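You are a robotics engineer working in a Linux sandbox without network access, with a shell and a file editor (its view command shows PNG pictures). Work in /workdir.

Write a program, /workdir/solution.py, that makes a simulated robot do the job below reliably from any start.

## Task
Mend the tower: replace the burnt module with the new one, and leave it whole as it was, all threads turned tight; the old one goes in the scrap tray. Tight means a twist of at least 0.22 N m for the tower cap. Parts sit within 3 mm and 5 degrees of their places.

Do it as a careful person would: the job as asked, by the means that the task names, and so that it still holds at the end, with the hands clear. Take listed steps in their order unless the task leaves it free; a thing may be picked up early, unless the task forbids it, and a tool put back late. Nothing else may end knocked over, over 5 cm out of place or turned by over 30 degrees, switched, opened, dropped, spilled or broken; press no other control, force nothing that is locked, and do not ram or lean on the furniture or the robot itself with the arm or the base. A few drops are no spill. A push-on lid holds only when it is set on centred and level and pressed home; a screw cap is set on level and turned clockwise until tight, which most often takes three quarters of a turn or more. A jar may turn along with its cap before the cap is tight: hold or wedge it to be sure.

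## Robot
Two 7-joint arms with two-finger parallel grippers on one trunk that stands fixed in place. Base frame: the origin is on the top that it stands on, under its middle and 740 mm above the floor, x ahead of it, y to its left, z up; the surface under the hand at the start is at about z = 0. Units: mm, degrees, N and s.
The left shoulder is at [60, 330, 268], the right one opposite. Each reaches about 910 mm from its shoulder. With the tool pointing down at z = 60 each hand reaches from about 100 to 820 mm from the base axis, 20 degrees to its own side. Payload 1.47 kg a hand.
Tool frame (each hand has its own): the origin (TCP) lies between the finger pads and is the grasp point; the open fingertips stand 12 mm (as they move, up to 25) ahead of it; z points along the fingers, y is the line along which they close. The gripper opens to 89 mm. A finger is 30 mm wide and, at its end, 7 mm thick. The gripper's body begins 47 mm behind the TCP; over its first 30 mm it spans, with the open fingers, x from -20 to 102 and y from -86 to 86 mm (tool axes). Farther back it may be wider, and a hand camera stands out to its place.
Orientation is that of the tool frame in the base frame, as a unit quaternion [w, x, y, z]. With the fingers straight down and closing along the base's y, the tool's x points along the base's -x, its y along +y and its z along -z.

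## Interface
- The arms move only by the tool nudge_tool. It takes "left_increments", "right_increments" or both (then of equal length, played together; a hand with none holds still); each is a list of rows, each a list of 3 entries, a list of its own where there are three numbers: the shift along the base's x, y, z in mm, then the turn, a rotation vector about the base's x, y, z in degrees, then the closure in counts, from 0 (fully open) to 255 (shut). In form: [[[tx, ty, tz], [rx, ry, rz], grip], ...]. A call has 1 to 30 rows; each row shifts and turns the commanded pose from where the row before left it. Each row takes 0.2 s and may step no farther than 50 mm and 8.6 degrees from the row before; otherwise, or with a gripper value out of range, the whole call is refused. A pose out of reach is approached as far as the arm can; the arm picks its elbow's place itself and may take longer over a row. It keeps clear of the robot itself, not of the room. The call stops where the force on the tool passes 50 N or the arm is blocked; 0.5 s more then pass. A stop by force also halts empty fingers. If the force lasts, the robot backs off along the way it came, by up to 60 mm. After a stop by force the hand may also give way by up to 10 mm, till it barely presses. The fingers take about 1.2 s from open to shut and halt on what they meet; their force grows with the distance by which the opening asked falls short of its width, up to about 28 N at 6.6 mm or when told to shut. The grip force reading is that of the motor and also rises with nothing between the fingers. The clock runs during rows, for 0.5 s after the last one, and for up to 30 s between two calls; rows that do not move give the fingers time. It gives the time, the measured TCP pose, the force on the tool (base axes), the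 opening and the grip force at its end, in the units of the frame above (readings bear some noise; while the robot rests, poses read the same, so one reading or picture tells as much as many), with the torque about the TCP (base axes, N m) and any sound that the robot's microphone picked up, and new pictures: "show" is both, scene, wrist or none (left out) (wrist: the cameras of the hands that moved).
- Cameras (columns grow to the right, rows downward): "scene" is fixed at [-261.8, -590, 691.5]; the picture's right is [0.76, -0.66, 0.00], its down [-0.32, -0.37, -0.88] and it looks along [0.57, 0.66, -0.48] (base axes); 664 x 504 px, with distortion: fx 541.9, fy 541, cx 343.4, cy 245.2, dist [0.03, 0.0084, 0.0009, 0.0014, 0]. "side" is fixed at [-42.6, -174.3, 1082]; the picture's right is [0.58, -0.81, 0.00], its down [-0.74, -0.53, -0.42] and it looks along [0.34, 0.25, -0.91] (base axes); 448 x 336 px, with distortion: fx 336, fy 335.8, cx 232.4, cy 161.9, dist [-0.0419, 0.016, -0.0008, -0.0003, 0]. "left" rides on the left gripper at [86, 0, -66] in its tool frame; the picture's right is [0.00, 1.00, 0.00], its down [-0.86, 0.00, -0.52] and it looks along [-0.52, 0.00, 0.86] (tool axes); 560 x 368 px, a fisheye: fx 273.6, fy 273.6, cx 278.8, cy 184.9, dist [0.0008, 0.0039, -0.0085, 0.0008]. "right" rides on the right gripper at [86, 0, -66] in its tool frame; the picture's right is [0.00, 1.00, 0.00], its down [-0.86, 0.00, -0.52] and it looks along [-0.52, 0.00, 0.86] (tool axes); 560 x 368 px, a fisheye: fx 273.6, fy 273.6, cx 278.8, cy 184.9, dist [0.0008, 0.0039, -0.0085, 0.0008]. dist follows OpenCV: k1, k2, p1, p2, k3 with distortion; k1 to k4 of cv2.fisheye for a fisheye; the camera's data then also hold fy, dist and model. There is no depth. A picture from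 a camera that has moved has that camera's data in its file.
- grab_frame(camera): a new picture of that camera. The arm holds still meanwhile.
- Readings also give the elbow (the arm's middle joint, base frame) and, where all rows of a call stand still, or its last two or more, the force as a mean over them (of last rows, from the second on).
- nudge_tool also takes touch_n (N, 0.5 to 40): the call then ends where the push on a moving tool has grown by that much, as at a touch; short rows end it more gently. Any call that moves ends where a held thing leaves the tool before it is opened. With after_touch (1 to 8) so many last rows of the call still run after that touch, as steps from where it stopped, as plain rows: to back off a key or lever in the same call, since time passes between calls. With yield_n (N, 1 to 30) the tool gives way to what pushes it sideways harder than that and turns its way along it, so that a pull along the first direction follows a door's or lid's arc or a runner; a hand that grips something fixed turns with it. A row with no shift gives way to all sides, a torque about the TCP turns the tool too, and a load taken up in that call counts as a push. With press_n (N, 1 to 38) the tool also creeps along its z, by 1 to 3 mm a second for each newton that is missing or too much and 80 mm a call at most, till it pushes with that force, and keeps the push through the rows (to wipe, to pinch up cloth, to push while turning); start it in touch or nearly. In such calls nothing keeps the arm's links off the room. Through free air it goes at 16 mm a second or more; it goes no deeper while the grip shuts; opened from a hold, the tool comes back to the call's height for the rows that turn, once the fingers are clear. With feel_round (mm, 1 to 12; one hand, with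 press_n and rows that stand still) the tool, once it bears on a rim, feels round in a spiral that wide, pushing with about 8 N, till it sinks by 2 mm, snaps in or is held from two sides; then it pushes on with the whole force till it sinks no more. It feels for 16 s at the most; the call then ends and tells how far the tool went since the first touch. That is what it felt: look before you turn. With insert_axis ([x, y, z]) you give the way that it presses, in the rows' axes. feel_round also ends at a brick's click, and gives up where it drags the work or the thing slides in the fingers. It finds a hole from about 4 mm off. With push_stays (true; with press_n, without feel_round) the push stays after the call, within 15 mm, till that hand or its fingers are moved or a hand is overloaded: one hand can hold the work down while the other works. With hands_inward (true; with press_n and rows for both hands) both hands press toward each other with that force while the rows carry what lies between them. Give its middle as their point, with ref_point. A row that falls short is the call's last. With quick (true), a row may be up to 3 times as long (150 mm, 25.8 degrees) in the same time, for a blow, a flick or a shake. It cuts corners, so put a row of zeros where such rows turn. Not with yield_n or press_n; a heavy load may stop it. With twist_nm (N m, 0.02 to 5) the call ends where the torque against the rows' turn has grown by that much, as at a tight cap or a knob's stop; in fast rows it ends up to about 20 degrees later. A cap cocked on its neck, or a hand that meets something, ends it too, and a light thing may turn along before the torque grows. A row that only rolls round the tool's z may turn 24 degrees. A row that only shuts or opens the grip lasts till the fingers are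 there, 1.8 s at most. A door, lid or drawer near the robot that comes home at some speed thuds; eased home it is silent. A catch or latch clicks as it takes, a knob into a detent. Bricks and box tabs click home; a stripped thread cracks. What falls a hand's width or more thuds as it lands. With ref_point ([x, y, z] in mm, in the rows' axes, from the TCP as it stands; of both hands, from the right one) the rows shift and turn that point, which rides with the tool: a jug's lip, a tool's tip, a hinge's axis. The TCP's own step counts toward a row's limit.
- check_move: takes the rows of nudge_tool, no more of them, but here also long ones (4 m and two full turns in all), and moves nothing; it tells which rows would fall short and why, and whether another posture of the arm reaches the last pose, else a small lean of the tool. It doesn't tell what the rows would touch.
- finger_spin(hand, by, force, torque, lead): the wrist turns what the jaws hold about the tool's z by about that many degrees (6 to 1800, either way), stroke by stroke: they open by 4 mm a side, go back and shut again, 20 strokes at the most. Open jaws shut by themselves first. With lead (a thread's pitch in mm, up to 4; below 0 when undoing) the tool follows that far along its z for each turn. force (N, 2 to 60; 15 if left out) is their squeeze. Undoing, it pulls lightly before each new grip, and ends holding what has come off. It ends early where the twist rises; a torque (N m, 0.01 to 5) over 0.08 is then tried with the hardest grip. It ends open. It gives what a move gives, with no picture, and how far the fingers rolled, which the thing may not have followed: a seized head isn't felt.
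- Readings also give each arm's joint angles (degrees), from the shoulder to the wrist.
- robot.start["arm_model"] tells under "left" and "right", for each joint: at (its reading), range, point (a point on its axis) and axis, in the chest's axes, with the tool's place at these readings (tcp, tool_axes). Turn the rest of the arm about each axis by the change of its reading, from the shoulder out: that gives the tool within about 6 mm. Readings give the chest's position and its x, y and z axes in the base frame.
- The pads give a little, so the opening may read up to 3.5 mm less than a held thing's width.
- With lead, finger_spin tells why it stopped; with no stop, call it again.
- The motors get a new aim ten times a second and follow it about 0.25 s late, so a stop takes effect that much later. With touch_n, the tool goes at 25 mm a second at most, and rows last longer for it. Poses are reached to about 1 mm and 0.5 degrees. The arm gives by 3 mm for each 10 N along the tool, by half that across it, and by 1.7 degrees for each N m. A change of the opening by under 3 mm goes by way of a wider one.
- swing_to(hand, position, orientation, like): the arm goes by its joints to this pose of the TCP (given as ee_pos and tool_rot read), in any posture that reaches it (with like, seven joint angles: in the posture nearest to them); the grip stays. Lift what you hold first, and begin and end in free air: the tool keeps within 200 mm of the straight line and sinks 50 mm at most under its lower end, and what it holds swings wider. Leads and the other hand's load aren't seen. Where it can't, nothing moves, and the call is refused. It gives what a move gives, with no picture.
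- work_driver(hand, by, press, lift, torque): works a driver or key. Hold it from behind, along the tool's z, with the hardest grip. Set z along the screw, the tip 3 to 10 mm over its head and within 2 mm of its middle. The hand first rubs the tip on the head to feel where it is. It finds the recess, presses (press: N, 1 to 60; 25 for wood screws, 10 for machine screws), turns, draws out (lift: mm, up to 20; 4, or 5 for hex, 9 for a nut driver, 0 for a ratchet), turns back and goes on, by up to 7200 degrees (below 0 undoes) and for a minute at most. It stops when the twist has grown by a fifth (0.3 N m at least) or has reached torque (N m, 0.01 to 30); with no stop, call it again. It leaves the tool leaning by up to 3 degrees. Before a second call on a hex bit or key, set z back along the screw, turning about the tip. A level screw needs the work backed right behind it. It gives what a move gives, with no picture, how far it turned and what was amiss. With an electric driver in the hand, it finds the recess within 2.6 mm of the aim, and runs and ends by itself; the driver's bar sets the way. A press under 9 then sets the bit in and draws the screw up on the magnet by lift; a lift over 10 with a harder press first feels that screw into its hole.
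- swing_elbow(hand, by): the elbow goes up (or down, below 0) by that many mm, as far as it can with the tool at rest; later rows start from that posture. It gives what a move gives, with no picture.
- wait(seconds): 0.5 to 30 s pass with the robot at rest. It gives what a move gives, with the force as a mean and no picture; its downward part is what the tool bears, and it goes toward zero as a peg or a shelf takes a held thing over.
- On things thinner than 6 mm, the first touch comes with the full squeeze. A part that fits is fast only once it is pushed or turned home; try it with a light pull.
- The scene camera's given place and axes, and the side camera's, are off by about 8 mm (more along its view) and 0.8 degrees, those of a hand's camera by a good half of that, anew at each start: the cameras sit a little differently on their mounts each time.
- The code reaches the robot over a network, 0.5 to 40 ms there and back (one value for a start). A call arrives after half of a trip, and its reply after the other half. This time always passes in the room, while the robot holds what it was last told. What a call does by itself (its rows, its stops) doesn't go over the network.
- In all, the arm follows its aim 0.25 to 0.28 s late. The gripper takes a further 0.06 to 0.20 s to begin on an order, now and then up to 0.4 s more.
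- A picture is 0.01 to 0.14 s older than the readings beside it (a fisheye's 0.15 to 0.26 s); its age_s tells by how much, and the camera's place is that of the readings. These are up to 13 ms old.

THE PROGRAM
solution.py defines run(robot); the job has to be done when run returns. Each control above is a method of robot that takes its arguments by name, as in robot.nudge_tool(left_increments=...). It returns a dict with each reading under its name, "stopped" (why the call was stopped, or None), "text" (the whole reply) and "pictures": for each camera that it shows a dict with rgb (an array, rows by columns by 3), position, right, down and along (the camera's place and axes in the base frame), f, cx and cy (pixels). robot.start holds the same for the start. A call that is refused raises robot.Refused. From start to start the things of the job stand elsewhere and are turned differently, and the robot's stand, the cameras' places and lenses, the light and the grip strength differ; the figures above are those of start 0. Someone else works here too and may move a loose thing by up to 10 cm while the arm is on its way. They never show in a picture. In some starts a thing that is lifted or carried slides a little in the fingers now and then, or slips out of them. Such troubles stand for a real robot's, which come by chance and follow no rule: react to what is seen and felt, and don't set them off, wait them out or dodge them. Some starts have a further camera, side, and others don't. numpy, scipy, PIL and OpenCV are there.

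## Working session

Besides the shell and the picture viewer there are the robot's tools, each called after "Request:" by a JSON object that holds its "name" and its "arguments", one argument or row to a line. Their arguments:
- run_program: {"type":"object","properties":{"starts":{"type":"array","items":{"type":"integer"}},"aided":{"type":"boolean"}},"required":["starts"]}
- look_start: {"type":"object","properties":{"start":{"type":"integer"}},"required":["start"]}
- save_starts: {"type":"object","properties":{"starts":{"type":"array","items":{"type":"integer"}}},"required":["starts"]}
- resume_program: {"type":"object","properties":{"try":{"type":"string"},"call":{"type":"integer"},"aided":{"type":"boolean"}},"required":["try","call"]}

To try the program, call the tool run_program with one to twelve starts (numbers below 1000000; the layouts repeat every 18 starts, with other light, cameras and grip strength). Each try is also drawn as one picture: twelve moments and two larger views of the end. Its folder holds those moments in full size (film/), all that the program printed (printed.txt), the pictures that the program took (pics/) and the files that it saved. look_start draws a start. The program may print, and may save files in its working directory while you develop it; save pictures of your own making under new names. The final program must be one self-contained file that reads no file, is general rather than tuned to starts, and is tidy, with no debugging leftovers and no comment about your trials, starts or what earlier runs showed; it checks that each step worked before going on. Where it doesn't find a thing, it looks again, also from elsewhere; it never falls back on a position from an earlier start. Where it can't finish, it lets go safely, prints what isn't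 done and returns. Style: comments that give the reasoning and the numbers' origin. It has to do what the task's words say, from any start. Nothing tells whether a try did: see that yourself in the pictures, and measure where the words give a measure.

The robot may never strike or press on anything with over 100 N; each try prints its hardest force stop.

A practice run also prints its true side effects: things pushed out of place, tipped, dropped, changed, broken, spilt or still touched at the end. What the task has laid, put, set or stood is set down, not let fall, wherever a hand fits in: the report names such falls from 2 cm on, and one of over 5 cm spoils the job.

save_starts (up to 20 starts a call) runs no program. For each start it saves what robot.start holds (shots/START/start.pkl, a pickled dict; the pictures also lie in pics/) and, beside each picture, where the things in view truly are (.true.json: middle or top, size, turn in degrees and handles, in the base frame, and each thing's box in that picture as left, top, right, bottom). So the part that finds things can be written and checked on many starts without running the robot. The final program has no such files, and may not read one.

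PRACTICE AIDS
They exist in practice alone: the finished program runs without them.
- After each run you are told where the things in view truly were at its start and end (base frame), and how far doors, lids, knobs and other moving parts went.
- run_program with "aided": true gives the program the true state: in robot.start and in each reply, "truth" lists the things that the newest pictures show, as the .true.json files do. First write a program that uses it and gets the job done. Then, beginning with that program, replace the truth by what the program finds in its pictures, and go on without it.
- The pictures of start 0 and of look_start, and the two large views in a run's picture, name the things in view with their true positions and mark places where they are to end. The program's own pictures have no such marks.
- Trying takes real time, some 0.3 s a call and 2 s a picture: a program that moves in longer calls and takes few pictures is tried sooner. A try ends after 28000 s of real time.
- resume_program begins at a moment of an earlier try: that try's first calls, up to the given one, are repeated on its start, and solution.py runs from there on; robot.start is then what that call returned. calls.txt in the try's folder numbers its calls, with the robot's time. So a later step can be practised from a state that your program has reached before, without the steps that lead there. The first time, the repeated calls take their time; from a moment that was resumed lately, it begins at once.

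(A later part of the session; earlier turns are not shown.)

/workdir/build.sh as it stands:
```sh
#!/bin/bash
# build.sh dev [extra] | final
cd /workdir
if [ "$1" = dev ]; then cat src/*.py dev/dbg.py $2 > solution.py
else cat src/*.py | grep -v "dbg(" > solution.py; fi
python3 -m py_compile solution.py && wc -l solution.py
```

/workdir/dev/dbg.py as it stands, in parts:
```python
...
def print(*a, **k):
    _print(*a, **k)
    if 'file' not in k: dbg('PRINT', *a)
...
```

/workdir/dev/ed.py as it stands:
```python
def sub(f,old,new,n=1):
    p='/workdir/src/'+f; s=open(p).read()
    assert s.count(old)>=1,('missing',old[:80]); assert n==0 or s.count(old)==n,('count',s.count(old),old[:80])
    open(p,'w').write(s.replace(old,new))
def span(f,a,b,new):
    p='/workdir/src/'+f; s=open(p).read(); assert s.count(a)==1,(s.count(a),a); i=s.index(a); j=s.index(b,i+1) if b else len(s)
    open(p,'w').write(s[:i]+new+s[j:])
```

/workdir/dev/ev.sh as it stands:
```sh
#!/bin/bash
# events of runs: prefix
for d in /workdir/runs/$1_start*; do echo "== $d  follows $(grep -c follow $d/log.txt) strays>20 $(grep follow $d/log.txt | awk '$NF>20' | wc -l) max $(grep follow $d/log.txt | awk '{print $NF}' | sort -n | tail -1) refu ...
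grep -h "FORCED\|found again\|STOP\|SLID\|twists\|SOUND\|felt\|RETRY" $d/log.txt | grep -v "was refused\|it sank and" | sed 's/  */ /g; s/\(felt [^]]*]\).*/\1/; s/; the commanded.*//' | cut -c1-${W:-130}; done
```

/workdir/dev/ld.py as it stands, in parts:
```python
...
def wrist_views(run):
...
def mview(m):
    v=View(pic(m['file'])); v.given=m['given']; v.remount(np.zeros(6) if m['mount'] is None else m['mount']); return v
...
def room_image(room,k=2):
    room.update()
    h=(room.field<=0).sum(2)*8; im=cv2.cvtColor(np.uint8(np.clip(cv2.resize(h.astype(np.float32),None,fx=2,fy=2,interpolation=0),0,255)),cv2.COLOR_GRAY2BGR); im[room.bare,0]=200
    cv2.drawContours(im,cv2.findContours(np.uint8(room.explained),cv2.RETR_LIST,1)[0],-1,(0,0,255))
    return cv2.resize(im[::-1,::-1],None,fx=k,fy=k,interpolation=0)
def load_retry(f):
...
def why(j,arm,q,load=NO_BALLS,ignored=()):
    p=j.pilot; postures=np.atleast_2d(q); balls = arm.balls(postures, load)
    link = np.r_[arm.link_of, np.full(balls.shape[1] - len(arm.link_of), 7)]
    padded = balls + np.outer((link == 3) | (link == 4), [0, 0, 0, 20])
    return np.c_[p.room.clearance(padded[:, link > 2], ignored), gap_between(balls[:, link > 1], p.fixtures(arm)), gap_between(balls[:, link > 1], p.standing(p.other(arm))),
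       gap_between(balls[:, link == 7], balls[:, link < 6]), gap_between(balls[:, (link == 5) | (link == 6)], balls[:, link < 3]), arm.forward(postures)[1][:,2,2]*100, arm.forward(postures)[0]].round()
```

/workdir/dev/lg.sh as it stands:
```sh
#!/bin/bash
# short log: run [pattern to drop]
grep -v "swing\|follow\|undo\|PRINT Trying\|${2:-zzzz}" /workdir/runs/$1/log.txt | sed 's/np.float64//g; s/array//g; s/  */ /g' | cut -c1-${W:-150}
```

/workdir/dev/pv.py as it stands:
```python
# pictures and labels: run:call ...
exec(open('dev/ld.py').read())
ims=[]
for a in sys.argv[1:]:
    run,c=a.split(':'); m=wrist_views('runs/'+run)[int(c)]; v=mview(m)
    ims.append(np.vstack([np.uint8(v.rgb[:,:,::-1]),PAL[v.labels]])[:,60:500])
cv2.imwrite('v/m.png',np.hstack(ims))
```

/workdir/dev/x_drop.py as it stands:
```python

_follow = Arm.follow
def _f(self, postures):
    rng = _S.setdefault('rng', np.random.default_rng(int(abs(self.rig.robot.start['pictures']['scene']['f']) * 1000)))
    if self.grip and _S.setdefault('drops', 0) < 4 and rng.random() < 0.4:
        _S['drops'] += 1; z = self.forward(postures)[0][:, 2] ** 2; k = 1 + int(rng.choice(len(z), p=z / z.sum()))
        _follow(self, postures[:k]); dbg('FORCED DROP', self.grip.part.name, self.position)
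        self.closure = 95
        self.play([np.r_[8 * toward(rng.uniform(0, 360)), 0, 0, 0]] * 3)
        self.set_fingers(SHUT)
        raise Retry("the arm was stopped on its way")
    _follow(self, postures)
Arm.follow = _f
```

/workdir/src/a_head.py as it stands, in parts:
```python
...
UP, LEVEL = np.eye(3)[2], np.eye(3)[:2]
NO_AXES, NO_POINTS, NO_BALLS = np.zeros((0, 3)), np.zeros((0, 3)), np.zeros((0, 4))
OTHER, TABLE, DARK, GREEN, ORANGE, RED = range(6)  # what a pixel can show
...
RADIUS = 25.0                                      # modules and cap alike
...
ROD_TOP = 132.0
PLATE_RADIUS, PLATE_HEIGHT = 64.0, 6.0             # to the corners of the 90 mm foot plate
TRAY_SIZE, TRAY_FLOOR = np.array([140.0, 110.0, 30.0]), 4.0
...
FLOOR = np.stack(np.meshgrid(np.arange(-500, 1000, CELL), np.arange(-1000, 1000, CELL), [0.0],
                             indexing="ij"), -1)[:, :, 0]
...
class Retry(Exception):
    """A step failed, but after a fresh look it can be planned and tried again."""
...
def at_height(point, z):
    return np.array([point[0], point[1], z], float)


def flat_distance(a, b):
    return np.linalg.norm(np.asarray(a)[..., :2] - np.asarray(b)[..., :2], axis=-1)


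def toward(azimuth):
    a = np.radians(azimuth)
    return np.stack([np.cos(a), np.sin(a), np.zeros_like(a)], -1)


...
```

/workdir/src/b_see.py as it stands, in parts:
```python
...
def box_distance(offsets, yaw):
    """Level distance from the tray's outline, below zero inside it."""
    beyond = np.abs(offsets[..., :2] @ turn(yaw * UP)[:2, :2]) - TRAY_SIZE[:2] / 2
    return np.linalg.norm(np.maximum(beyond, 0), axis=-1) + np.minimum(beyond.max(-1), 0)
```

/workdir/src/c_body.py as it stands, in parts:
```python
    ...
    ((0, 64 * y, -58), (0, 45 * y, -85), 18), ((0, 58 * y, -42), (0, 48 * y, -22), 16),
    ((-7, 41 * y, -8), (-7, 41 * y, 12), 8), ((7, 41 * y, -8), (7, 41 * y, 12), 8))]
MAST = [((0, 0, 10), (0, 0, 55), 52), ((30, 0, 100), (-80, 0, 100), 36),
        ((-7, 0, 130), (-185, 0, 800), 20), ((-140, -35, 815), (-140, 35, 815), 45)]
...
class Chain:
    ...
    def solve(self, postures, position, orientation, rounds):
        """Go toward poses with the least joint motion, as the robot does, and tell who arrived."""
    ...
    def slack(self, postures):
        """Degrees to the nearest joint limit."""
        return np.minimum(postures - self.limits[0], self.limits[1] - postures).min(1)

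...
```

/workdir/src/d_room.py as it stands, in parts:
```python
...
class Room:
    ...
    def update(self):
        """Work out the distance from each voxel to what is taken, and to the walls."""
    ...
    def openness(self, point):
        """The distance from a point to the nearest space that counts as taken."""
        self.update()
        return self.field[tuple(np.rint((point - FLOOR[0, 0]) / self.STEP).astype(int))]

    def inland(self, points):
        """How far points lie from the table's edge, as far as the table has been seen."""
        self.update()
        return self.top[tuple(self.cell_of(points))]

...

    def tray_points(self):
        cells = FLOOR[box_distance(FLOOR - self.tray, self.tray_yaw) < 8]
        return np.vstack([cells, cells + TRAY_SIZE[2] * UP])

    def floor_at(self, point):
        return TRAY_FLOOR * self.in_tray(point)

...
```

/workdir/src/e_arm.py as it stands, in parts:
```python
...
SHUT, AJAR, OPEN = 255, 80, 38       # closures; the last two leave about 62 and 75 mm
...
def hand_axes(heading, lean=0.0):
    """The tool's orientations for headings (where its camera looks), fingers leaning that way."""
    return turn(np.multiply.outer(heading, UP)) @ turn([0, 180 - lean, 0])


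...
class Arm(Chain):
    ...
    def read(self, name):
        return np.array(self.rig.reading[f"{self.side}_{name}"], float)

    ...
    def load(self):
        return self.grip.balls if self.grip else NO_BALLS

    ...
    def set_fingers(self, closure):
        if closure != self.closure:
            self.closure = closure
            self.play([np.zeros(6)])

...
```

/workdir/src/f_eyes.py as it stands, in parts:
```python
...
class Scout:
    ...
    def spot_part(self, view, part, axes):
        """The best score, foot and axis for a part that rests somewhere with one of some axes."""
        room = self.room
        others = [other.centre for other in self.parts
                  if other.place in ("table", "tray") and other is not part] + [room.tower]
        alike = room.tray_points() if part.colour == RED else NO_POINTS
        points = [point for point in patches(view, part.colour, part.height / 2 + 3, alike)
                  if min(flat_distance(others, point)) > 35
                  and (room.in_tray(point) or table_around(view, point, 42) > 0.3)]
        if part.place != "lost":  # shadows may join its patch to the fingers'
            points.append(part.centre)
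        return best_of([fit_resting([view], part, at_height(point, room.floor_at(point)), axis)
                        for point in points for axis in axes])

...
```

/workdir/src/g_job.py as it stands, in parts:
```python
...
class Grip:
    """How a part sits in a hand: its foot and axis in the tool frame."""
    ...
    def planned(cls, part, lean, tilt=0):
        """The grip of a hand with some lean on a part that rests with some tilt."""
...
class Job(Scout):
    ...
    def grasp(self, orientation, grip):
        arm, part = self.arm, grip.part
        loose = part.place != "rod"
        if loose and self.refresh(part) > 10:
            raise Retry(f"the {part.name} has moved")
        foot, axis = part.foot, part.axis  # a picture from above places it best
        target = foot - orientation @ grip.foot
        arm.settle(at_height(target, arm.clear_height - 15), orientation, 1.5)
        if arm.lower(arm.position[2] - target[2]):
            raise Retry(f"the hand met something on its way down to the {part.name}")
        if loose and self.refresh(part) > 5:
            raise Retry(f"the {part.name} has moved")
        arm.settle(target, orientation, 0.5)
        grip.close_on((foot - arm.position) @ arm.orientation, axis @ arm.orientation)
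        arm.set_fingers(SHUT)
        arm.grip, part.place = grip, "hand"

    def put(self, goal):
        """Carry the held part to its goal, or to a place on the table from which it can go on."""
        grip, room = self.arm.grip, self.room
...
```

```bash
cd /workdir; cat runs/02*_start*/log.txt | grep " grip " | sed 's/.* grip \([a-z]*\) .* open \([0-9.]*\).*/\1 \2/' | awk '{k=($1=="cap")?"cap":"mod"; printf "%s %.0f\n",k,$2*2}' | sort | uniq -c | awk '{printf "%s %.1f:%d  ",$2,$3/2,$1}'; echo; dev/lg.sh 029_start14 "grip \|way \|level route\|TRUTH" | grep -A12 "take off the red"; for s in 10 15 4; do echo "=== $s"; dev/lg.sh 029_start$s "grip \|way \|level route\|TRUTH-model" | tac | awk '/FORCED/{print; exit} {print}' | tac | uniq -f2 | head -24; done
```

```text
cap 50.0:41  cap 50.5:2  cap 48.0:18  cap 48.5:77  cap 49.0:29  cap 49.5:33  mod 50.0:112  mod 50.5:5  mod 51.0:6  mod 51.5:2  mod 36.5:2  mod 37.0:1  mod 48.0:10  mod 48.5:54  mod 49.0:170  mod 49.5:120  
[112 211s] == take off the red module
[122 229s] FORCED DROP red module [ 181.8 -152.3 181.5]
[123 230s] SOUND heard: thud
[124 231s] RETRY the arm was stopped on its way
[124 231s] RETRY the red module is not in the fingers
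[129 237s] search red module [ 200.81 -167.98 20. ] 0.63 [([174.77, -3.19, 0. ]), ([0., 0., 1.])]
[134 242s] search red module [174.77 -3.19 20. ] 0.72 [([175.82, -3.95, 0. ]), ([0., 0., 1.])]
[141 253s] found again red module 0.72 [([175.05, -3.88, 0. ]), ([0., 0., 1.])]
[141 253s] == take off the orange module
[159 289s] FORCED DROP orange module [ 262. -139.9 174.8]
[160 290s] SOUND heard: thud
[161 292s] RETRY the arm was stopped on its way
[161 292s] RETRY the orange module is not in the fingers
=== 10
[411 695s] FORCED DROP cap [203.4 231.9 190. ]
[413 698s] RETRY the arm was stopped on its way
[413 698s] RETRY the cap is not in the fingers
[415 701s] RETRY the left arm found no clear route
[419 710s] on rod? cap 0.67 15.14
[423 719s] search cap [186.13 250.75 20. ] 0.8 [([253.84, 251.66, 21. ]), ([ 0., 0., -1.])]
[423 719s] TRUTH-seen cap [ 12.16 -210.66 0.5 ] tilt 180 180
[431 732s] found again cap 0.6 [([246.21, 245.88, 21. ]), ([ 0., 0., -1.])]
[431 732s] TRUTH-seen cap [ 19.79 -204.88 0.5 ] tilt 180 180
[434 737s] RETRY no hand can get at the cap
[475 789s] PRINT Stopped: fifteen attempts at one step failed. Not done: screw the cap on tight; look the finished work over.
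=== 15
[405 626s] FORCED DROP red module [197.6 141.9 197.8]
[406 627s] SOUND heard: thud
[407 628s] RETRY the arm was stopped on its way
[407 628s] RETRY the red module is not in the fingers
[412 637s] on rod? red module 0.0 0.0
[415 640s] search red module [197.45 165.44 20. ] 0.6 [([-75.56, 98.03, 0. ]), ([0., 0., 1.])]
[420 650s] search red module [-86.58 108.27 20. ] 0.74 [([-75.75, 99.24, 37. ]), ([ 0., 0., -1.])]
[420 650s] TRUTH-seen red module [ 1.75 -1.24 0.5 ] tilt 180 180
[426 664s] RETRY the robot refused the way
[431 672s] RETRY no hand can get at the red module
[466 735s] PRINT Stopped: fifteen attempts at one step failed. Not done: put the red module back; screw the cap on tight; look the finished work over.
=== 4
[92 171s] FORCED DROP cap [308.4 106.4 145.6]
[93 172s] SOUND heard: thud
[94 174s] RETRY the arm was stopped on its way
[94 174s] RETRY the cap is not in the fingers
[100 181s] search cap [320.95 126.66 20. ] 0.28 [([103.34, 329.09, 0. ]), ([0., 0., 1.])]
[105 191s] search cap [352.09 -13.15 20. ] 0.27 [([652.12, 532.18, 25. ]), ([-1. , 0.06, 0. ])]
[110 200s] search cap [592.08 519.79 20. ] 0.43 [([597.21, 711.56, 21. ]), ([ 0., 0., -1.])]
[114 206s] search cap [597.21 711.56 20. ] 0.21 [([790.66, 522.7 , 25. ]), ([-1. , -0.03, 0. ])]
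[121 221s] search cap [352.09 -13.15 20. ] 0.79 [([221.18, 205.19, 21. ]), ([ 0., 0., -1.])]
[124 229s] search cap [221.18 205.19 20. ] 0.24 [([570.91, 383.24, 21. ]), ([ 0., 0., -1.])]
[129 238s] search cap [221.18 205.19 20. ] 0.4 [([120.03, 358.97, 25. ]), ([-0.99, -0.16, 0. ])]
[137 254s] search cap [31.48 29.58 20. ] 0.4 [([ 93.5 , -309.33, 21. ]), ([ 0., 0., -1.])]
[140 258s] search cap [120.03 358.97 20. ] 0.53 [([-97.32, 574.34, 21. ]), ([ 0., 0., -1.])]
[145 269s] search cap [-97.32 574.34 20. ] 0.46 [([ 90.75, 358.9 , 25. ]), ([0.77, 0.63, 0. ])]
[150 279s] search cap [400.04 283.16 20. ] 0.49 [([572.81, 305.56, 21. ]), ([ 0., 0., -1.])]
[153 285s] search cap [572.81 305.56 20. ] 0.58 [([34.43, 11.81, 25. ]), ([-0.01, -1. , 0. ])]
[161 301s] search cap [ 93.5 -309.33 20. ] 0.34 [([ 90.82, -309.28, 0. ]), ([0., 0., 1.])]
[166 309s] search cap [ 168.57 -133.92 20. ] 0.43 [([247.14, 169.99, 25. ]), ([-1. , 0.07, 0. ])]
[166 309s] PRINT Stopped: the cap cannot be found. Not done: unscrew the cap; take off the red module; take off the orange module; put the burnt modul
```

```bash
cd /workdir; cat > /tmp/e1.py <<'E'
exec(open('/workdir/dev/ed.py').read())
sub('c_body.py','''    ((-7, 41 * y, -8), (-7, 41 * y, 12), 8), ((7, 41 * y, -8), (7, 41 * y, 12), 8))]
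''','''    ((-7, 41 * y, -8), (-7, 41 * y, 12), 8), ((7, 41 * y, -8), (7, 41 * y, 12), 8),
    ((0, 29 * y, 12), (0, 29 * y, 12), 8))]                    # and their tips as they shut
''')
span('d_room.py','    def tray_points(self):','    def floor_at','''    def lookalike(self, colour):
        """Points that enclose the large thing, if any, that has a part's colour."""
        if colour == RED:
            cells, height = box_distance(FLOOR - self.tray, self.tray_yaw) < 8, TRAY_SIZE[2]
        elif colour == DARK:
            cells, height = flat_distance(FLOOR, self.tower) < PLATE_RADIUS + 3, PLATE_HEIGHT
        else:
            return NO_POINTS
        return np.vstack([FLOOR[cells], FLOOR[cells] + height * UP])

''')
sub('f_eyes.py','''        alike = room.tray_points() if part.colour == RED else NO_POINTS
''','''        alike = room.lookalike(part.colour)
''')
sub('g_job.py','''        arm.set_fingers(SHUT)
        arm.grip, part.place = grip, "hand"
''','''        arm.set_fingers(SHUT)
        if arm.read("opening") > grip.width + 0.8:  # the tray's wall would add 2.5 mm
            raise Retry(f"the fingers have caught more than the {part.name}")
        arm.grip, part.place = grip, "hand"
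''')
E
python3 /tmp/e1.py; cat > /tmp/t1.py <<'E'
exec(open('dev/ld.py').read())
axes=[UP,-UP,*toward(np.arange(0,360,45.0))]
for run,f,calls in (('029_start4','retry_94',(100,105,121,124)),('029_start10','retry_413',(423,))):
    j=load_retry(f'runs/{run}/{f}.pkl'); W=wrist_views('runs/'+run)
    for c in calls: print(run,c,j.room.tower,j.spot_part(mview(W[c]),j.cap,axes))
import os
print(sorted(os.listdir('runs/029_start15')))
E
python3 /tmp/t1.py; python3 dev/pv.py 029_start4:100 029_start4:121 029_start10:423
```

```text
029_start4 100 [259.8  200.23   0.  ] (np.float64(0.8590484659848822), array([331.39, 141.86,  21.  ]), array([ 0.,  0., -1.]))
029_start4 105 [259.8  200.23   0.  ] (np.float64(0.8792934249263984), array([329.36, 143.29,   0.  ]), array([0., 0., 1.]))
029_start4 121 [259.8  200.23   0.  ] (np.float64(0.8911253430924062), array([331.44, 144.02,  21.  ]), array([ 0.,  0., -1.]))
029_start4 124 [259.8  200.23   0.  ] (np.float64(0.7068345323741008), array([329.39, 144.04,   0.  ]), array([0., 0., 1.]))
029_start10 423 [210.2  249.67   0.  ] (np.float64(0.7975951903807615), array([256.3 , 251.66,   0.  ]), array([0., 0., 1.]))
['calls.txt', 'film', 'film.png', 'log.txt', 'pics', 'printed.txt', 'retry_112.pkl', 'retry_260.pkl', 'retry_300.pkl', 'retry_360.pkl', 'retry_372.pkl', 'retry_407.pkl', 'retry_426.pkl', 'retry_431.pkl', 'room.pkl', 'solution.py', 'state_0_0.pkl', 'state_1_24.pkl', 'state_2_24.pkl', 'state_3_94.pkl', 'state_4_123.pkl', 'state_5_153.pkl', 'state_6_181.pkl', 'state_7_211.pkl', 'state_8_245.pkl', 'views.pkl']
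```

View /workdir/v/m.png

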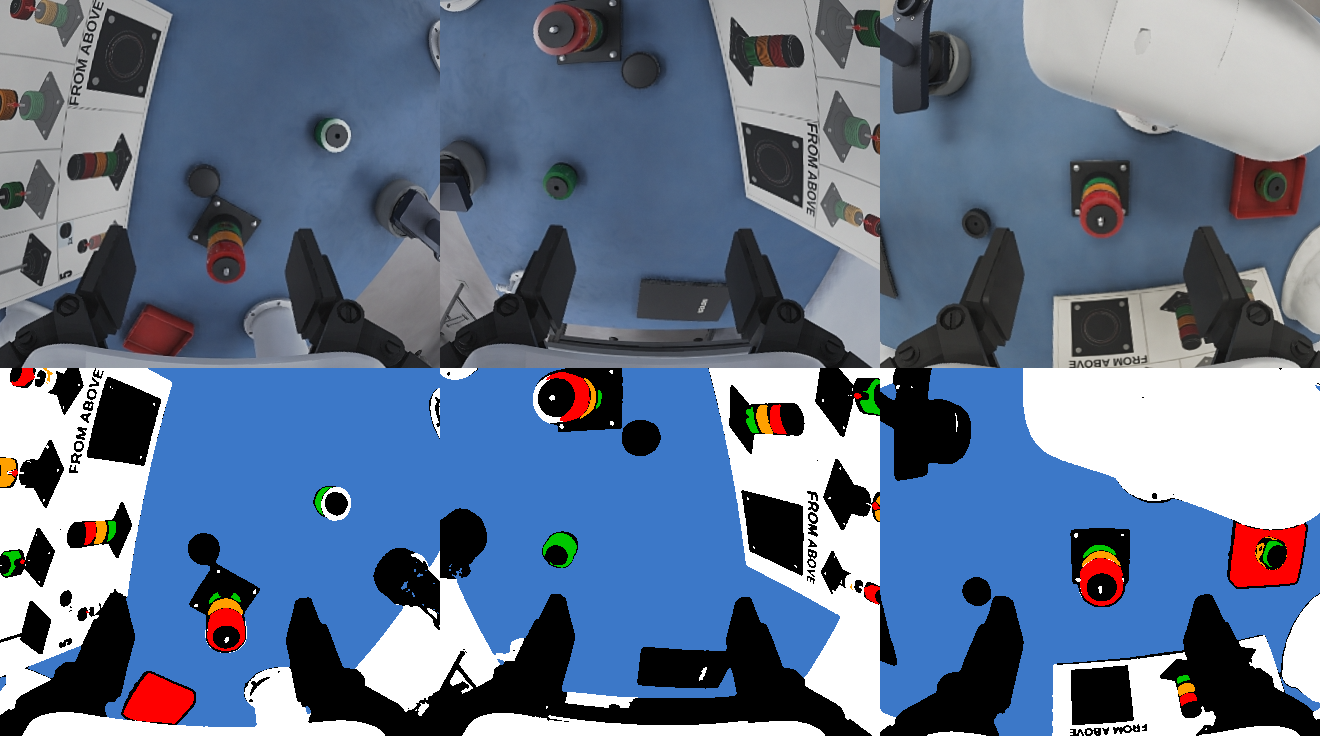

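```bash
cd /workdir; cat > /tmp/e1.py <<'E'
exec(open('/workdir/dev/ed.py').read())
span('d_room.py','    def lookalike(self, colour):','    def floor_at','''    def lookalike(self, colour):
        """Points that enclose the large thing, if any, that has a part's colour."""
        if colour == RED:
            cells = FLOOR[box_distance(FLOOR - self.tray, self.tray_yaw) < 8]
            return np.vstack([cells, cells + TRAY_SIZE[2] * UP])
        if colour == DARK:
            ring = toward(np.arange(0, 360, 15.0))
            return self.tower + np.vstack([(PLATE_RADIUS + 3) * ring, RADIUS * ring + ROD_TOP * UP])
        return NO_POINTS

''')
E
python3 /tmp/e1.py; python3 /tmp/t1.py | head -5; cat > /tmp/t2.py <<'E'
exec(open('dev/ld.py').read())
j=load_retry('runs/029_start15/retry_431.pkl')
R=pickle.load(open('runs/029_start15/room.pkl','rb')); R['unseen']=np.unpackbits(R['unseen']).reshape(j.room.unseen.shape)>0; j.room.__dict__.update(R); j.room.field=None
p=j.red; print(p.foot,p.axis,[a.shoulder for a in j.arms],[j.room.openness(at_height(p.foot,z)) for z in (30,100,200,300)], j.room.inland(p.foot))
arm=j.arms[0]
for lean in (0,-58):
  g=Grip.planned(p,lean,180)
  for h in range(0,360,30):
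    o=g.hand_axes(float(h),180); pos=p.foot-o@g.foot
    q,ok=arm.solve(j.pilot.random.uniform([-170,-80,-170,40,-60,40,-170],[170,80,170,140,60,130,170],(200,7)),pos,o,30); ok&=arm.slack(q)>8
    if ok.any():
        w=why(j,arm,q[ok],ignored=(p,)); print(lean,h,ok.sum(),w[np.argmax(w[:,:5][:,[0,1,3,4]].min(1))][:5])
cv2.imwrite('v/m.png',room_image(j.room))
E
python3 /tmp/t2.py
```

```text
029_start4 100 [259.8  200.23   0.  ] (np.float64(0.8590484659848822), array([331.39, 141.86,  21.  ]), array([ 0.,  0., -1.]))
029_start4 105 [259.8  200.23   0.  ] (np.float64(0.8792934249263984), array([329.36, 143.29,   0.  ]), array([0., 0., 1.]))
029_start4 121 [259.8  200.23   0.  ] (np.float64(0.9026876737720111), array([331.59, 144.05,  21.  ]), array([ 0.,  0., -1.]))
029_start4 124 [259.8  200.23   0.  ] (np.float64(0.7068345323741008), array([329.39, 144.04,   0.  ]), array([0., 0., 1.]))
029_start10 423 [210.2  249.67   0.  ] (np.float64(0.13950177935943062), array([102.04, 325.79,  21.  ]), array([ 0.,  0., -1.]))
[-75.75  99.24  37.  ] [ 0.  0. -1.] [array([ 60.1, 329.9, 267.9]), array([  60.1, -330.1,  267.9])] [np.float64(50.99019513592785), np.float64(60.0), np.float64(51.96152422706632), np.float64(59.16079783099616)] 65.0
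0 0 102 [-24. -16. 322.  79.  22.]
0 30 117 [-24.  -7. 320.  79.  67.]
0 60 106 [ -9. -12. 319.  79.  67.]
0 90 99 [-18. -46. 287.  79.  66.]
0 120 96 [ -9. -39. 284.  79.  17.]
0 150 112 [ -1.  -7. 312.  79.  66.]
0 180 102 [ -1. -16. 322.  79.  66.]
0 210 108 [ -1.  -7. 320.  79.  63.]
0 240 69 [ -9.   7. 338.  79.   3.]
0 270 93 [-18.   3. 339.  79.  67.]
0 300 99 [ -9.   8. 290.  79.  22.]
0 330 116 [-24.  -0. 340.  79.  66.]
-58 0 35 [ 40. -30. 306.  79.  10.]
-58 120 56 [-48.  61. 377.  79.  10.]
-58 150 78 [-48.  50. 361.  79. 116.]
-58 180 93 [-48. -41. 224.  79. 112.]
-58 210 76 [-48. -40. 241.  79. 166.]
-58 240 92 [-48. -26. 237.  79. 142.]
-58 270 96 [-32. -61. 158.  79. 133.]
-58 300 84 [  7. -69. 146.  79. 142.]
-58 330 70 [ 20. -48. 221.  79.  63.]
```

```bash
cd /workdir; ./build.sh dev dev/x_drop.py
```

```text
2011 solution.py
```

Request:
{"name": "run_program", "arguments": {
  "starts": [4,9,10,14,3,6,13,16],
  "aided": true
}}

```text
start 4: the program ran to its end; ended at 1110 s after 694 calls; force stops 0; side effects: none; picture: runs/030_start4/film.png
truly, at the start (base frame, mm): new module middle [201.0, -23.0, 19.0], turned 163.0 degrees; orange module middle [260.0, 200.0, 72.0], turned -90.0 degrees; red module middle [260.0, 200.0, 104.0], turned -90.0 degrees; tower cap middle [260.0, 200.0, 128.0], turned -90.0 degrees; burnt module middle [260.0, 200.0, 41.0], turned -90.0 degrees; scrap top [250.0, 490.0, 4.0], turned -90.0 degrees; hard hat middle [480.0, 720.0, 70.0], turned -70.0 degrees; scrap tray middle [250.0, 490.0, 15.0], turned -90.0 degrees; tower leaflet middle [537.0, 174.0, 133.0], turned -73.0 degrees
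truly, at the end (base frame, mm): new module middle [260.0, 201.0, 41.0], turned 173.0 degrees; orange module middle [260.0, 201.0, 72.0], turned -33.0 degrees; red module middle [260.0, 201.0, 104.0], turned -120.0 degrees; tower cap middle [260.0, 200.0, 128.0], turned 27.0 degrees; burnt module middle [255.0, 495.0, 23.0], turned -119.0 degrees; scrap top [250.0, 490.0, 4.0], turned -90.0 degrees; scrap tray middle [250.0, 490.0, 15.0], turned -90.0 degrees; tower leaflet middle [537.0, 174.0, 133.0], turned -73.0 degrees
Trying again: the arm was stopped on its way.
Trying again: the arm was stopped on its way.
Trying again: the arm was stopped on its way.
Trying again: what seemed to be the burnt module is something else.
Trying again: the arm was stopped on its way.
The tower is mended.
sim 1110 s, 686 calls, real 1051 s, cpu 121 s

start 9: the program ran to its end; ended at 942 s after 617 calls; force stops 0; side effects: none; picture: runs/030_start9/film.png
truly, at the start (base frame, mm): new module middle [195.0, 69.0, 19.0], turned 109.0 degrees; orange module middle [260.0, 200.0, 72.0], turned -90.0 degrees; red module middle [260.0, 200.0, 104.0], turned -90.0 degrees; tower cap middle [260.0, 200.0, 128.0], turned -90.0 degrees; burnt module middle [260.0, 200.0, 41.0], turned -90.0 degrees; scrap top [250.0, 490.0, 4.0], turned -90.0 degrees; tower leaflet middle [502.0, 143.0, 133.0], turned -85.0 degrees; scrap tray middle [250.0, 490.0, 15.0], turned -90.0 degrees
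truly, at the end (base frame, mm): new module middle [260.0, 200.0, 41.0], turned -52.0 degrees; orange module middle [260.0, 200.0, 72.0], turned -160.0 degrees; red module middle [260.0, 200.0, 104.0], turned -129.0 degrees; tower cap middle [260.0, 200.0, 128.0], turned -139.0 degrees; burnt module middle [256.0, 490.0, 23.0], turned -124.0 degrees; scrap top [250.0, 490.0, 4.0], turned -90.0 degrees; scrap tray middle [250.0, 490.0, 15.0], turned -90.0 degrees; tower leaflet middle [502.0, 143.0, 133.0], turned -85.0 degrees
Trying again: the arm was stopped on its way.
Trying again: the arm was stopped on its way.
Trying again: there is no level way to that place.
Trying again: the arm was stopped on its way.
Trying again: there is no level way to that place.
Trying again: there is no level way to that place.
Trying again: the new module has moved.
Trying again: the arm was stopped on its way.
The tower is mended.
sim 942 s, 617 calls, real 910 s, cpu 95 s

start 10: the program ran to its end; ended at 1015 s after 626 calls; force stops 0; side effects: none; picture: runs/030_start10/film.png
truly, at the start (base frame, mm): new module middle [316.0, 192.0, 19.0], turned 140.0 degrees; orange module middle [210.0, 250.0, 72.0], turned -90.0 degrees; red module middle [210.0, 250.0, 104.0], turned -90.0 degrees; tower cap middle [210.0, 250.0, 128.0], turned -90.0 degrees; burnt module middle [210.0, 250.0, 41.0], turned -90.0 degrees; scrap top [200.0, 540.0, 4.0], turned -90.0 degrees; tower leaflet middle [493.0, 382.0, 133.0], turned -84.0 degrees; scrap tray middle [200.0, 540.0, 15.0], turned -90.0 degrees
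truly, at the end (base frame, mm): new module middle [210.0, 250.0, 41.0], turned 149.0 degrees; orange module middle [210.0, 250.0, 72.0], turned -79.0 degrees; red module middle [209.0, 250.0, 104.0], turned 71.0 degrees; tower cap middle [210.0, 250.0, 128.0], turned 68.0 degrees; burnt module middle [200.0, 540.0, 23.0], turned -49.0 degrees; scrap top [200.0, 540.0, 4.0], turned -90.0 degrees; tower leaflet middle [493.0, 382.0, 133.0], turned -84.0 degrees; scrap tray middle [200.0, 540.0, 15.0], turned -90.0 degrees
Trying again: the arm was stopped on its way.
Trying again: the fingers have caught more than the red module.
Trying again: the red module has moved.
Trying again: the arm was stopped on its way.
Trying again: the cap has moved.
Trying again: the arm was stopped on its way.
The tower is mended.
sim 1014 s, 626 calls, real 975 s, cpu 111 s

start 14: the program ran to its end; ended at 839 s after 483 calls; force stops 0; side effects: none; picture: runs/030_start14/film.png
truly, at the start (base frame, mm): new module middle [269.0, -293.0, 19.0], turned 88.0 degrees; orange module middle [160.0, -200.0, 72.0], turned -90.0 degrees; red module middle [160.0, -200.0, 104.0], turned -90.0 degrees; tower cap middle [160.0, -200.0, 128.0], turned -90.0 degrees; burnt module middle [160.0, -200.0, 41.0], turned -90.0 degrees; scrap top [150.0, 90.0, 4.0], turned -90.0 degrees; tower leaflet middle [451.0, -314.0, 133.0], turned -84.0 degrees; scrap tray middle [150.0, 90.0, 15.0], turned -90.0 degrees; hard hat middle [380.0, 320.0, 70.0], turned -70.0 degrees
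truly, at the end (base frame, mm): new module middle [160.0, -200.0, 41.0], turned 78.0 degrees; orange module middle [-77.0, 440.0, 25.0], turned -78.0 degrees; red module middle [291.0, -58.0, 45.0], turned -43.0 degrees; tower cap middle [296.0, -48.0, 11.0], turned 88.0 degrees; burnt module middle [155.0, 89.0, 23.0], turned -111.0 degrees; scrap top [150.0, 91.0, 4.0], turned -90.0 degrees
Trying again: the arm was stopped on its way.
Trying again: the arm was stopped on its way.
Trying again: the arm was stopped on its way.
Trying again: the left arm found no clear route.
Trying again: the arm was stopped on its way.
Trying again: there is no level way to that place.
Trying again: there is no level way to that place.
Trying again: no hand can get at the orange module.
Trying again: no hand can get at the orange module.
Trying again: no hand can get at the orange module.
Trying again: no hand can get at the orange module.
Trying again: no hand can get at the orange module.
Trying again: no hand can get at the orange module.
Trying again: no hand can get at the orange module.
Trying again: no hand can get at the orange module.
Trying again: no hand can get at the orange module.
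Trying again: no hand can get at the orange module.
Trying again: no hand can get at the orange module.
Trying again: no hand can get at the orange module.
Trying again: no hand can get at the orange module.
Trying again: no hand can get at the orange module.
Trying again: no hand can get at the orange module.
Stopped: fifteen attempts at one step failed. Not done: put the orange module back; put the red module back; screw the cap on tight; look the finished work over.
sim 838 s, 482 calls, real 860 s, cpu 188 s

start 3: the program ran to its end; ended at 606 s after 377 calls; force stops 0; side effects: none; picture: runs/030_start3/film.png
truly, at the start (base frame, mm): new module middle [240.0, -63.0, 19.0], turned 133.0 degrees; orange module middle [260.0, 200.0, 72.0], turned -90.0 degrees; red module middle [260.0, 200.0, 104.0], turned -90.0 degrees; tower cap middle [260.0, 200.0, 128.0], turned -90.0 degrees; burnt module middle [260.0, 200.0, 41.0], turned -90.0 degrees; scrap top [250.0, 490.0, 4.0], turned -90.0 degrees; tower leaflet middle [572.0, 321.0, 133.0], turned -104.0 degrees; scrap tray middle [250.0, 490.0, 15.0], turned -90.0 degrees
truly, at the end (base frame, mm): new module middle [260.0, 199.0, 41.0], turned 83.0 degrees; orange module middle [260.0, 199.0, 72.0], turned -117.0 degrees; red module middle [260.0, 199.0, 104.0], turned -155.0 degrees; tower cap middle [260.0, 200.0, 128.0], turned -161.0 degrees; burnt module middle [255.0, 490.0, 23.0], turned 4.0 degrees; scrap top [250.0, 490.0, 4.0], turned -90.0 degrees; scrap tray middle [250.0, 490.0, 15.0], turned -90.0 degrees; tower leaflet middle [572.0, 321.0, 133.0], turned -104.0 degrees; hard hat middle [480.0, 720.0, 70.0], turned -70.0 degrees
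Trying again: the red module is not in the fingers.
Trying again: the cap has moved.
The tower is mended.
sim 606 s, 377 calls, real 634 s, cpu 40 s

start 6: the program ran to its end; ended at 543 s after 352 calls; force stops 0; side effects: st orange on the floor; picture: runs/030_start6/film.png
truly, at the start (base frame, mm): new module middle [221.0, -5.0, 19.0], turned -153.0 degrees; orange module middle [260.0, 200.0, 72.0], turned -90.0 degrees; red module middle [260.0, 200.0, 104.0], turned -90.0 degrees; tower cap middle [260.0, 200.0, 128.0], turned -90.0 degrees; burnt module middle [260.0, 200.0, 41.0], turned -90.0 degrees; scrap top [250.0, 490.0, 4.0], turned -90.0 degrees; scrap tray middle [250.0, 490.0, 15.0], turned -90.0 degrees; hard hat middle [480.0, 720.0, 70.0], turned -70.0 degrees; tower leaflet middle [587.0, 293.0, 133.0], turned -109.0 degrees
truly, at the end (base frame, mm): new module middle [260.0, 201.0, 41.0], turned -90.0 degrees; red module middle [342.0, 55.0, 19.0], turned -42.0 degrees; tower cap middle [349.0, 350.0, 11.0], turned -165.0 degrees; burnt module middle [239.0, 495.0, 23.0], turned -120.0 degrees; scrap top [250.0, 490.0, 4.0], turned -90.0 degrees
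Trying again: the arm was stopped on its way.
Trying again: the burnt module is not in the fingers.
Trying again: the new module has moved.
Trying again: the arm was stopped on its way.
Trying again: the arm was stopped on its way.
Stopped: the orange module cannot be found. Not done: put the orange module back; put the red module back; screw the cap on tight; look the finished work over.
sim 543 s, 352 calls, real 573 s, cpu 50 s

start 13: the program ran to its end; ended at 1254 s after 812 calls; force stops 0; side effects: none; picture: runs/030_start13/film.png
truly, at the start (base frame, mm): new module middle [15.0, 105.0, 19.0], turned -20.0 degrees; orange module middle [40.0, -200.0, 72.0], turned 90.0 degrees; red module middle [40.0, -200.0, 104.0], turned 90.0 degrees; tower cap middle [40.0, -200.0, 128.0], turned 90.0 degrees; burnt module middle [40.0, -200.0, 41.0], turned 90.0 degrees; scrap top [50.0, -490.0, 4.0], turned 90.0 degrees
truly, at the end (base frame, mm): new module middle [40.0, -200.0, 41.0], turned -36.0 degrees; orange module middle [39.0, -200.0, 72.0], turned 144.0 degrees; red module middle [40.0, -200.0, 104.0], turned 139.0 degrees; tower cap middle [40.0, -200.0, 128.0], turned -128.0 degrees; burnt module middle [51.0, -485.0, 23.0], turned -17.0 degrees; scrap top [50.0, -490.0, 4.0], turned 90.0 degrees
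Trying again: the arm was stopped on its way.
Trying again: the arm was stopped on its way.
Trying again: the arm was stopped on its way.
Trying again: the burnt module is not in the fingers.
Trying again: the new module is not where it was.
Trying again: the arm was stopped on its way.
Trying again: the cap is not where it was.
The tower is mended.
sim 1254 s, 802 calls, real 1171 s, cpu 141 s

start 16: the program ran to its end; ended at 871 s after 522 calls; force stops 0; side effects: none; picture: runs/030_start16/film.png
truly, at the start (base frame, mm): new module middle [182.0, 16.0, 19.0], turned 148.0 degrees; orange module middle [260.0, 200.0, 72.0], turned -90.0 degrees; red module middle [260.0, 200.0, 104.0], turned -90.0 degrees; tower cap middle [260.0, 200.0, 128.0], turned -90.0 degrees; burnt module middle [260.0, 200.0, 41.0], turned -90.0 degrees; scrap top [250.0, 490.0, 4.0], turned -90.0 degrees; tower leaflet middle [539.0, 114.0, 133.0], turned -107.0 degrees; scrap tray middle [250.0, 490.0, 15.0], turned -90.0 degrees
truly, at the end (base frame, mm): new module middle [260.0, 200.0, 41.0], turned -162.0 degrees; orange module middle [260.0, 200.0, 73.0], turned 110.0 degrees; red module middle [260.0, 199.0, 105.0], turned -73.0 degrees; tower cap middle [428.0, 162.0, 11.0], turned -127.0 degrees; burnt module middle [249.0, 495.0, 23.0], turned 10.0 degrees; scrap top [250.0, 490.0, 4.0], turned -90.0 degrees; scrap tray middle [250.0, 490.0, 15.0], turned -90.0 degrees; tower leaflet middle [540.0, 114.0, 133.0], turned -107.0 degrees
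Trying again: the arm was stopped on its way.
Trying again: the arm was stopped on its way.
Trying again: the burnt module is not in the fingers.
Trying again: there is no level way to that place.
Trying again: there is no level way to that place.
Trying again: the arm was stopped on its way.
Trying again: the arm was stopped on its way.
Trying again: no hand can get at the cap.
Trying again: no hand can get at the cap.
Trying again: no hand can get at the cap.
Trying again: no hand can get at the cap.
Trying again: no hand can get at the cap.
Trying again: no hand can get at the cap.
Trying again: no hand can get at the cap.
Trying again: no hand can get at the cap.
Trying again: no hand can get at the cap.
Trying again: no hand can get at the cap.
Trying again: no hand can get at the cap.
Trying again: no hand can get at the cap.
Trying again: no hand can get at the cap.
Trying again: no hand can get at the cap.
Stopped: fifteen attempts at one step failed. Not done: screw the cap on tight; look the finished work over.
sim 871 s, 522 calls, real 891 s, cpu 138 s
```

```bash
cd /workdir; dev/lg.sh 030_start10 "level route\|TRUTH-model" | grep -B8 -A8 "caught more" | cut -c1-130; dev/ev.sh 030 | grep "==\|FORCED\|found again"; ls runs/030_start16/retry* | tail -3
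```

```text
[331 546s] way red module right 90 6.98 None
[331 546s] way red module right 90 6.13 None
[331 546s] way red module right 90 4.73 None
[331 546s] way red module right 90 7.07 None
[336 557s] refresh red module 0.71 [178.78 192.09 25. ] [-1. 0.02 0. ] [179.5 196.87 25. ]
[336 557s] TRUTH-seen red module [-0.29 3.46 -2. ] tilt 162 90
[340 562s] refresh red module 0.59 [177.17 192.42 25. ] [-1. -0.05 0. ] [178.78 192.09 25. ]
[340 562s] TRUTH-seen red module [ 1.3 4.57 -2. ] tilt 162 90
[341 564s] RETRY the fingers have caught more than the red module
[344 568s] way red module left 90 4.74 None
[344 568s] way red module left 90 4.61 None
[344 568s] way red module right 90 4.4 None
[344 568s] way red module right 90 5.44 None
[344 568s] way red module right 90 3.76 None
[344 568s] way red module right 90 5.06 None
[344 568s] way red module right 90 4.33 None
[344 568s] way red module right 90 5.36 None
== /workdir/runs/030_start10  follows 69 strays>20 10 max 32.95 refused 0 short 0
[311 517s] FORCED DROP red module [213.1 246.9 196. ]
[331 546s] found again red module 0.59 [array([179.5 , 196.87, 25. ]), array([-1. , -0.01, 0. ])]
[378 632s] FORCED DROP red module [291.2 84.3 99.6]
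[391 649s] found again red module 0.94 [array([219.1 , 140.04, 0. ]), array([0., 0., 1.])]
[450 739s] FORCED DROP cap [210.3 218.5 191.7]
[475 776s] found again cap 0.92 [array([209.77, 160. , 21. ]), array([ 0., 0., -1.])]
== /workdir/runs/030_start13  follows 68 strays>20 16 max 173.66 refused 10 short 6
[227 370s] FORCED DROP cap [ 123.3 -117. 140.7]
[243 394s] found again cap 0.88 [array([ 138.14, -155.11, 25. ]), array([0.19, 0.98, 0. ])]
[254 418s] FORCED DROP red module [ 77.6 -180. 180.6]
[281 457s] found again red module 0.92 [array([178.82, -75.22, 0. ]), array([0., 0., 1.])]
[302 500s] FORCED DROP orange module [ 107.9 -193.7 128.9]
[315 519s] found again orange module 0.91 [array([ 232.55, -187.18, 0. ]), array([0., 0., 1.])]
[406 669s] found again new module 0.91 [array([ 29.31, 188.08, 0. ]), array([0., 0., 1.])]
[430 702s] FORCED DROP new module [121.5 -59.5 183.1]
[445 722s] found again new module 0.79 [array([100.99, -33.53, 0. ]), array([0., 0., 1.])]
[563 907s] found again cap 0.96 [array([ 243.89, -116.27, 21. ]), array([ 0., 0., -1.])]
== /workdir/runs/030_start14  follows 40 strays>20 18 max 52.48 refused 1 short 0
[128 224s] FORCED DROP red module [ 178.8 -163. 184.1]
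[148 247s] found again red module 0.51 [array([299.94, -40.88, 25. ]), array([-0.76, -0.65, 0. ])]
[162 274s] FORCED DROP orange module [ 247.3 -120.7 172.8]
[210 358s] FORCED DROP burnt module [188.7 6.3 113.2]
[233 392s] found again burnt module 0.88 [array([-51.88, -58.99, 25. ]), array([-0.3 , -0.95, 0. ])]
[319 542s] FORCED DROP burnt module [ 19.9 -119.9 187.3]
[340 572s] found again burnt module 0.77 [array([166.45, -82.13, 0. ]), array([0., 0., 1.])]
== /workdir/runs/030_start16  follows 40 strays>20 20 max 56.52 refused 0 short 0
[119 213s] FORCED DROP red module [310. 259.2 180.1]
[136 238s] found again red module 0.91 [array([341.43, 248.57, 0. ]), array([0., 0., 1.])]
[154 269s] FORCED DROP orange module [359.7 337.6 160.8]
[175 296s] found again orange module 0.89 [array([382.4 , 520.92, 25. ]), array([-0.13, -0.99, 0. ])]
[341 572s] FORCED DROP red module [444.1 430.6 94.3]
[357 592s] found again red module 0.93 [array([441.17, 419.96, 0. ]), array([0., 0., 1.])]
[409 669s] FORCED DROP cap [265.2 199.6 191. ]
[473 790s] found again cap 0.54 [array([100.56, 347.75, 21. ]), array([ 0., 0., -1.])]
== /workdir/runs/030_start3  follows 41 strays>20 8 max 43.3 refused 0 short 0
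[135 232s] found again red module 0.91 [array([149.49, 103.31, 0. ]), array([0., 0., 1.])]
== /workdir/runs/030_start4  follows 76 strays>20 31 max 52.88 refused 8 short 1
[95 177s] FORCED DROP cap [306.9 107.9 146.4]
[110 198s] found again cap 0.94 [array([329.31, 43.09, 21. ]), array([ 0., 0., -1.])]
[157 271s] FORCED DROP orange module [307.3 2.7 111.7]
[174 298s] found again orange module 0.88 [array([249.76, -97.42, 37. ]), array([ 0., 0., -1.])]
[191 328s] FORCED DROP burnt module [248.9 325.4 156. ]
[214 357s] found again burnt module 0.06 [array([250.55, 270.97, 0. ]), array([0., 0., 1.])]
[271 450s] found again burnt module 0.78 [array([279.8 , 305.37, 0. ]), array([0., 0., 1.])]
[393 631s] FORCED DROP orange module [278.9 63. 155.3]
[414 662s] found again orange module 0.88 [array([431.35, 19.03, 25. ]), array([-0.92, 0.39, 0. ])]
== /workdir/runs/030_start6  follows 30 strays>20 16 max 68.12 refused 0 short 0
[124 210s] found again red module 0.89 [array([342.04, 54.54, 0. ]), array([0., 0., 1.])]
[212 348s] FORCED DROP new module [224.6 11.3 102.3]
[227 369s] found again new module 0.95 [array([182.58, -44.12, 0. ]), array([0., 0., 1.])]
[277 443s] FORCED DROP orange module [245.9 181.2 199.2]
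== /workdir/runs/030_start9  follows 66 strays>20 22 max 45.38 refused 0 short 0
[102 166s] FORCED DROP cap [253. 166.7 188.8]
[120 192s] found again cap 0.92 [array([216.28, 103.52, 21. ]), array([ 0., 0., -1.])]
[183 296s] FORCED DROP burnt module [264.5 261.3 176.4]
[199 318s] found again burnt module 0.85 [array([263.08, 363.86, 0. ]), array([0., 0., 1.])]
[217 342s] FORCED DROP burnt module [254.9 377.8 99.3]
[237 369s] found again burnt module 0.63 [array([282.82, 382.69, 25. ]), array([-0.92, -0.39, 0. ])]
[333 516s] FORCED DROP new module [174.8 129.9 174.3]
[352 541s] found again new module 0.92 [array([103.56, 57.01, 0. ]), array([0., 0., 1.])]
runs/030_start16/retry_343.pkl
runs/030_start16/retry_411.pkl
runs/030_start16/retry_476.pkl
```

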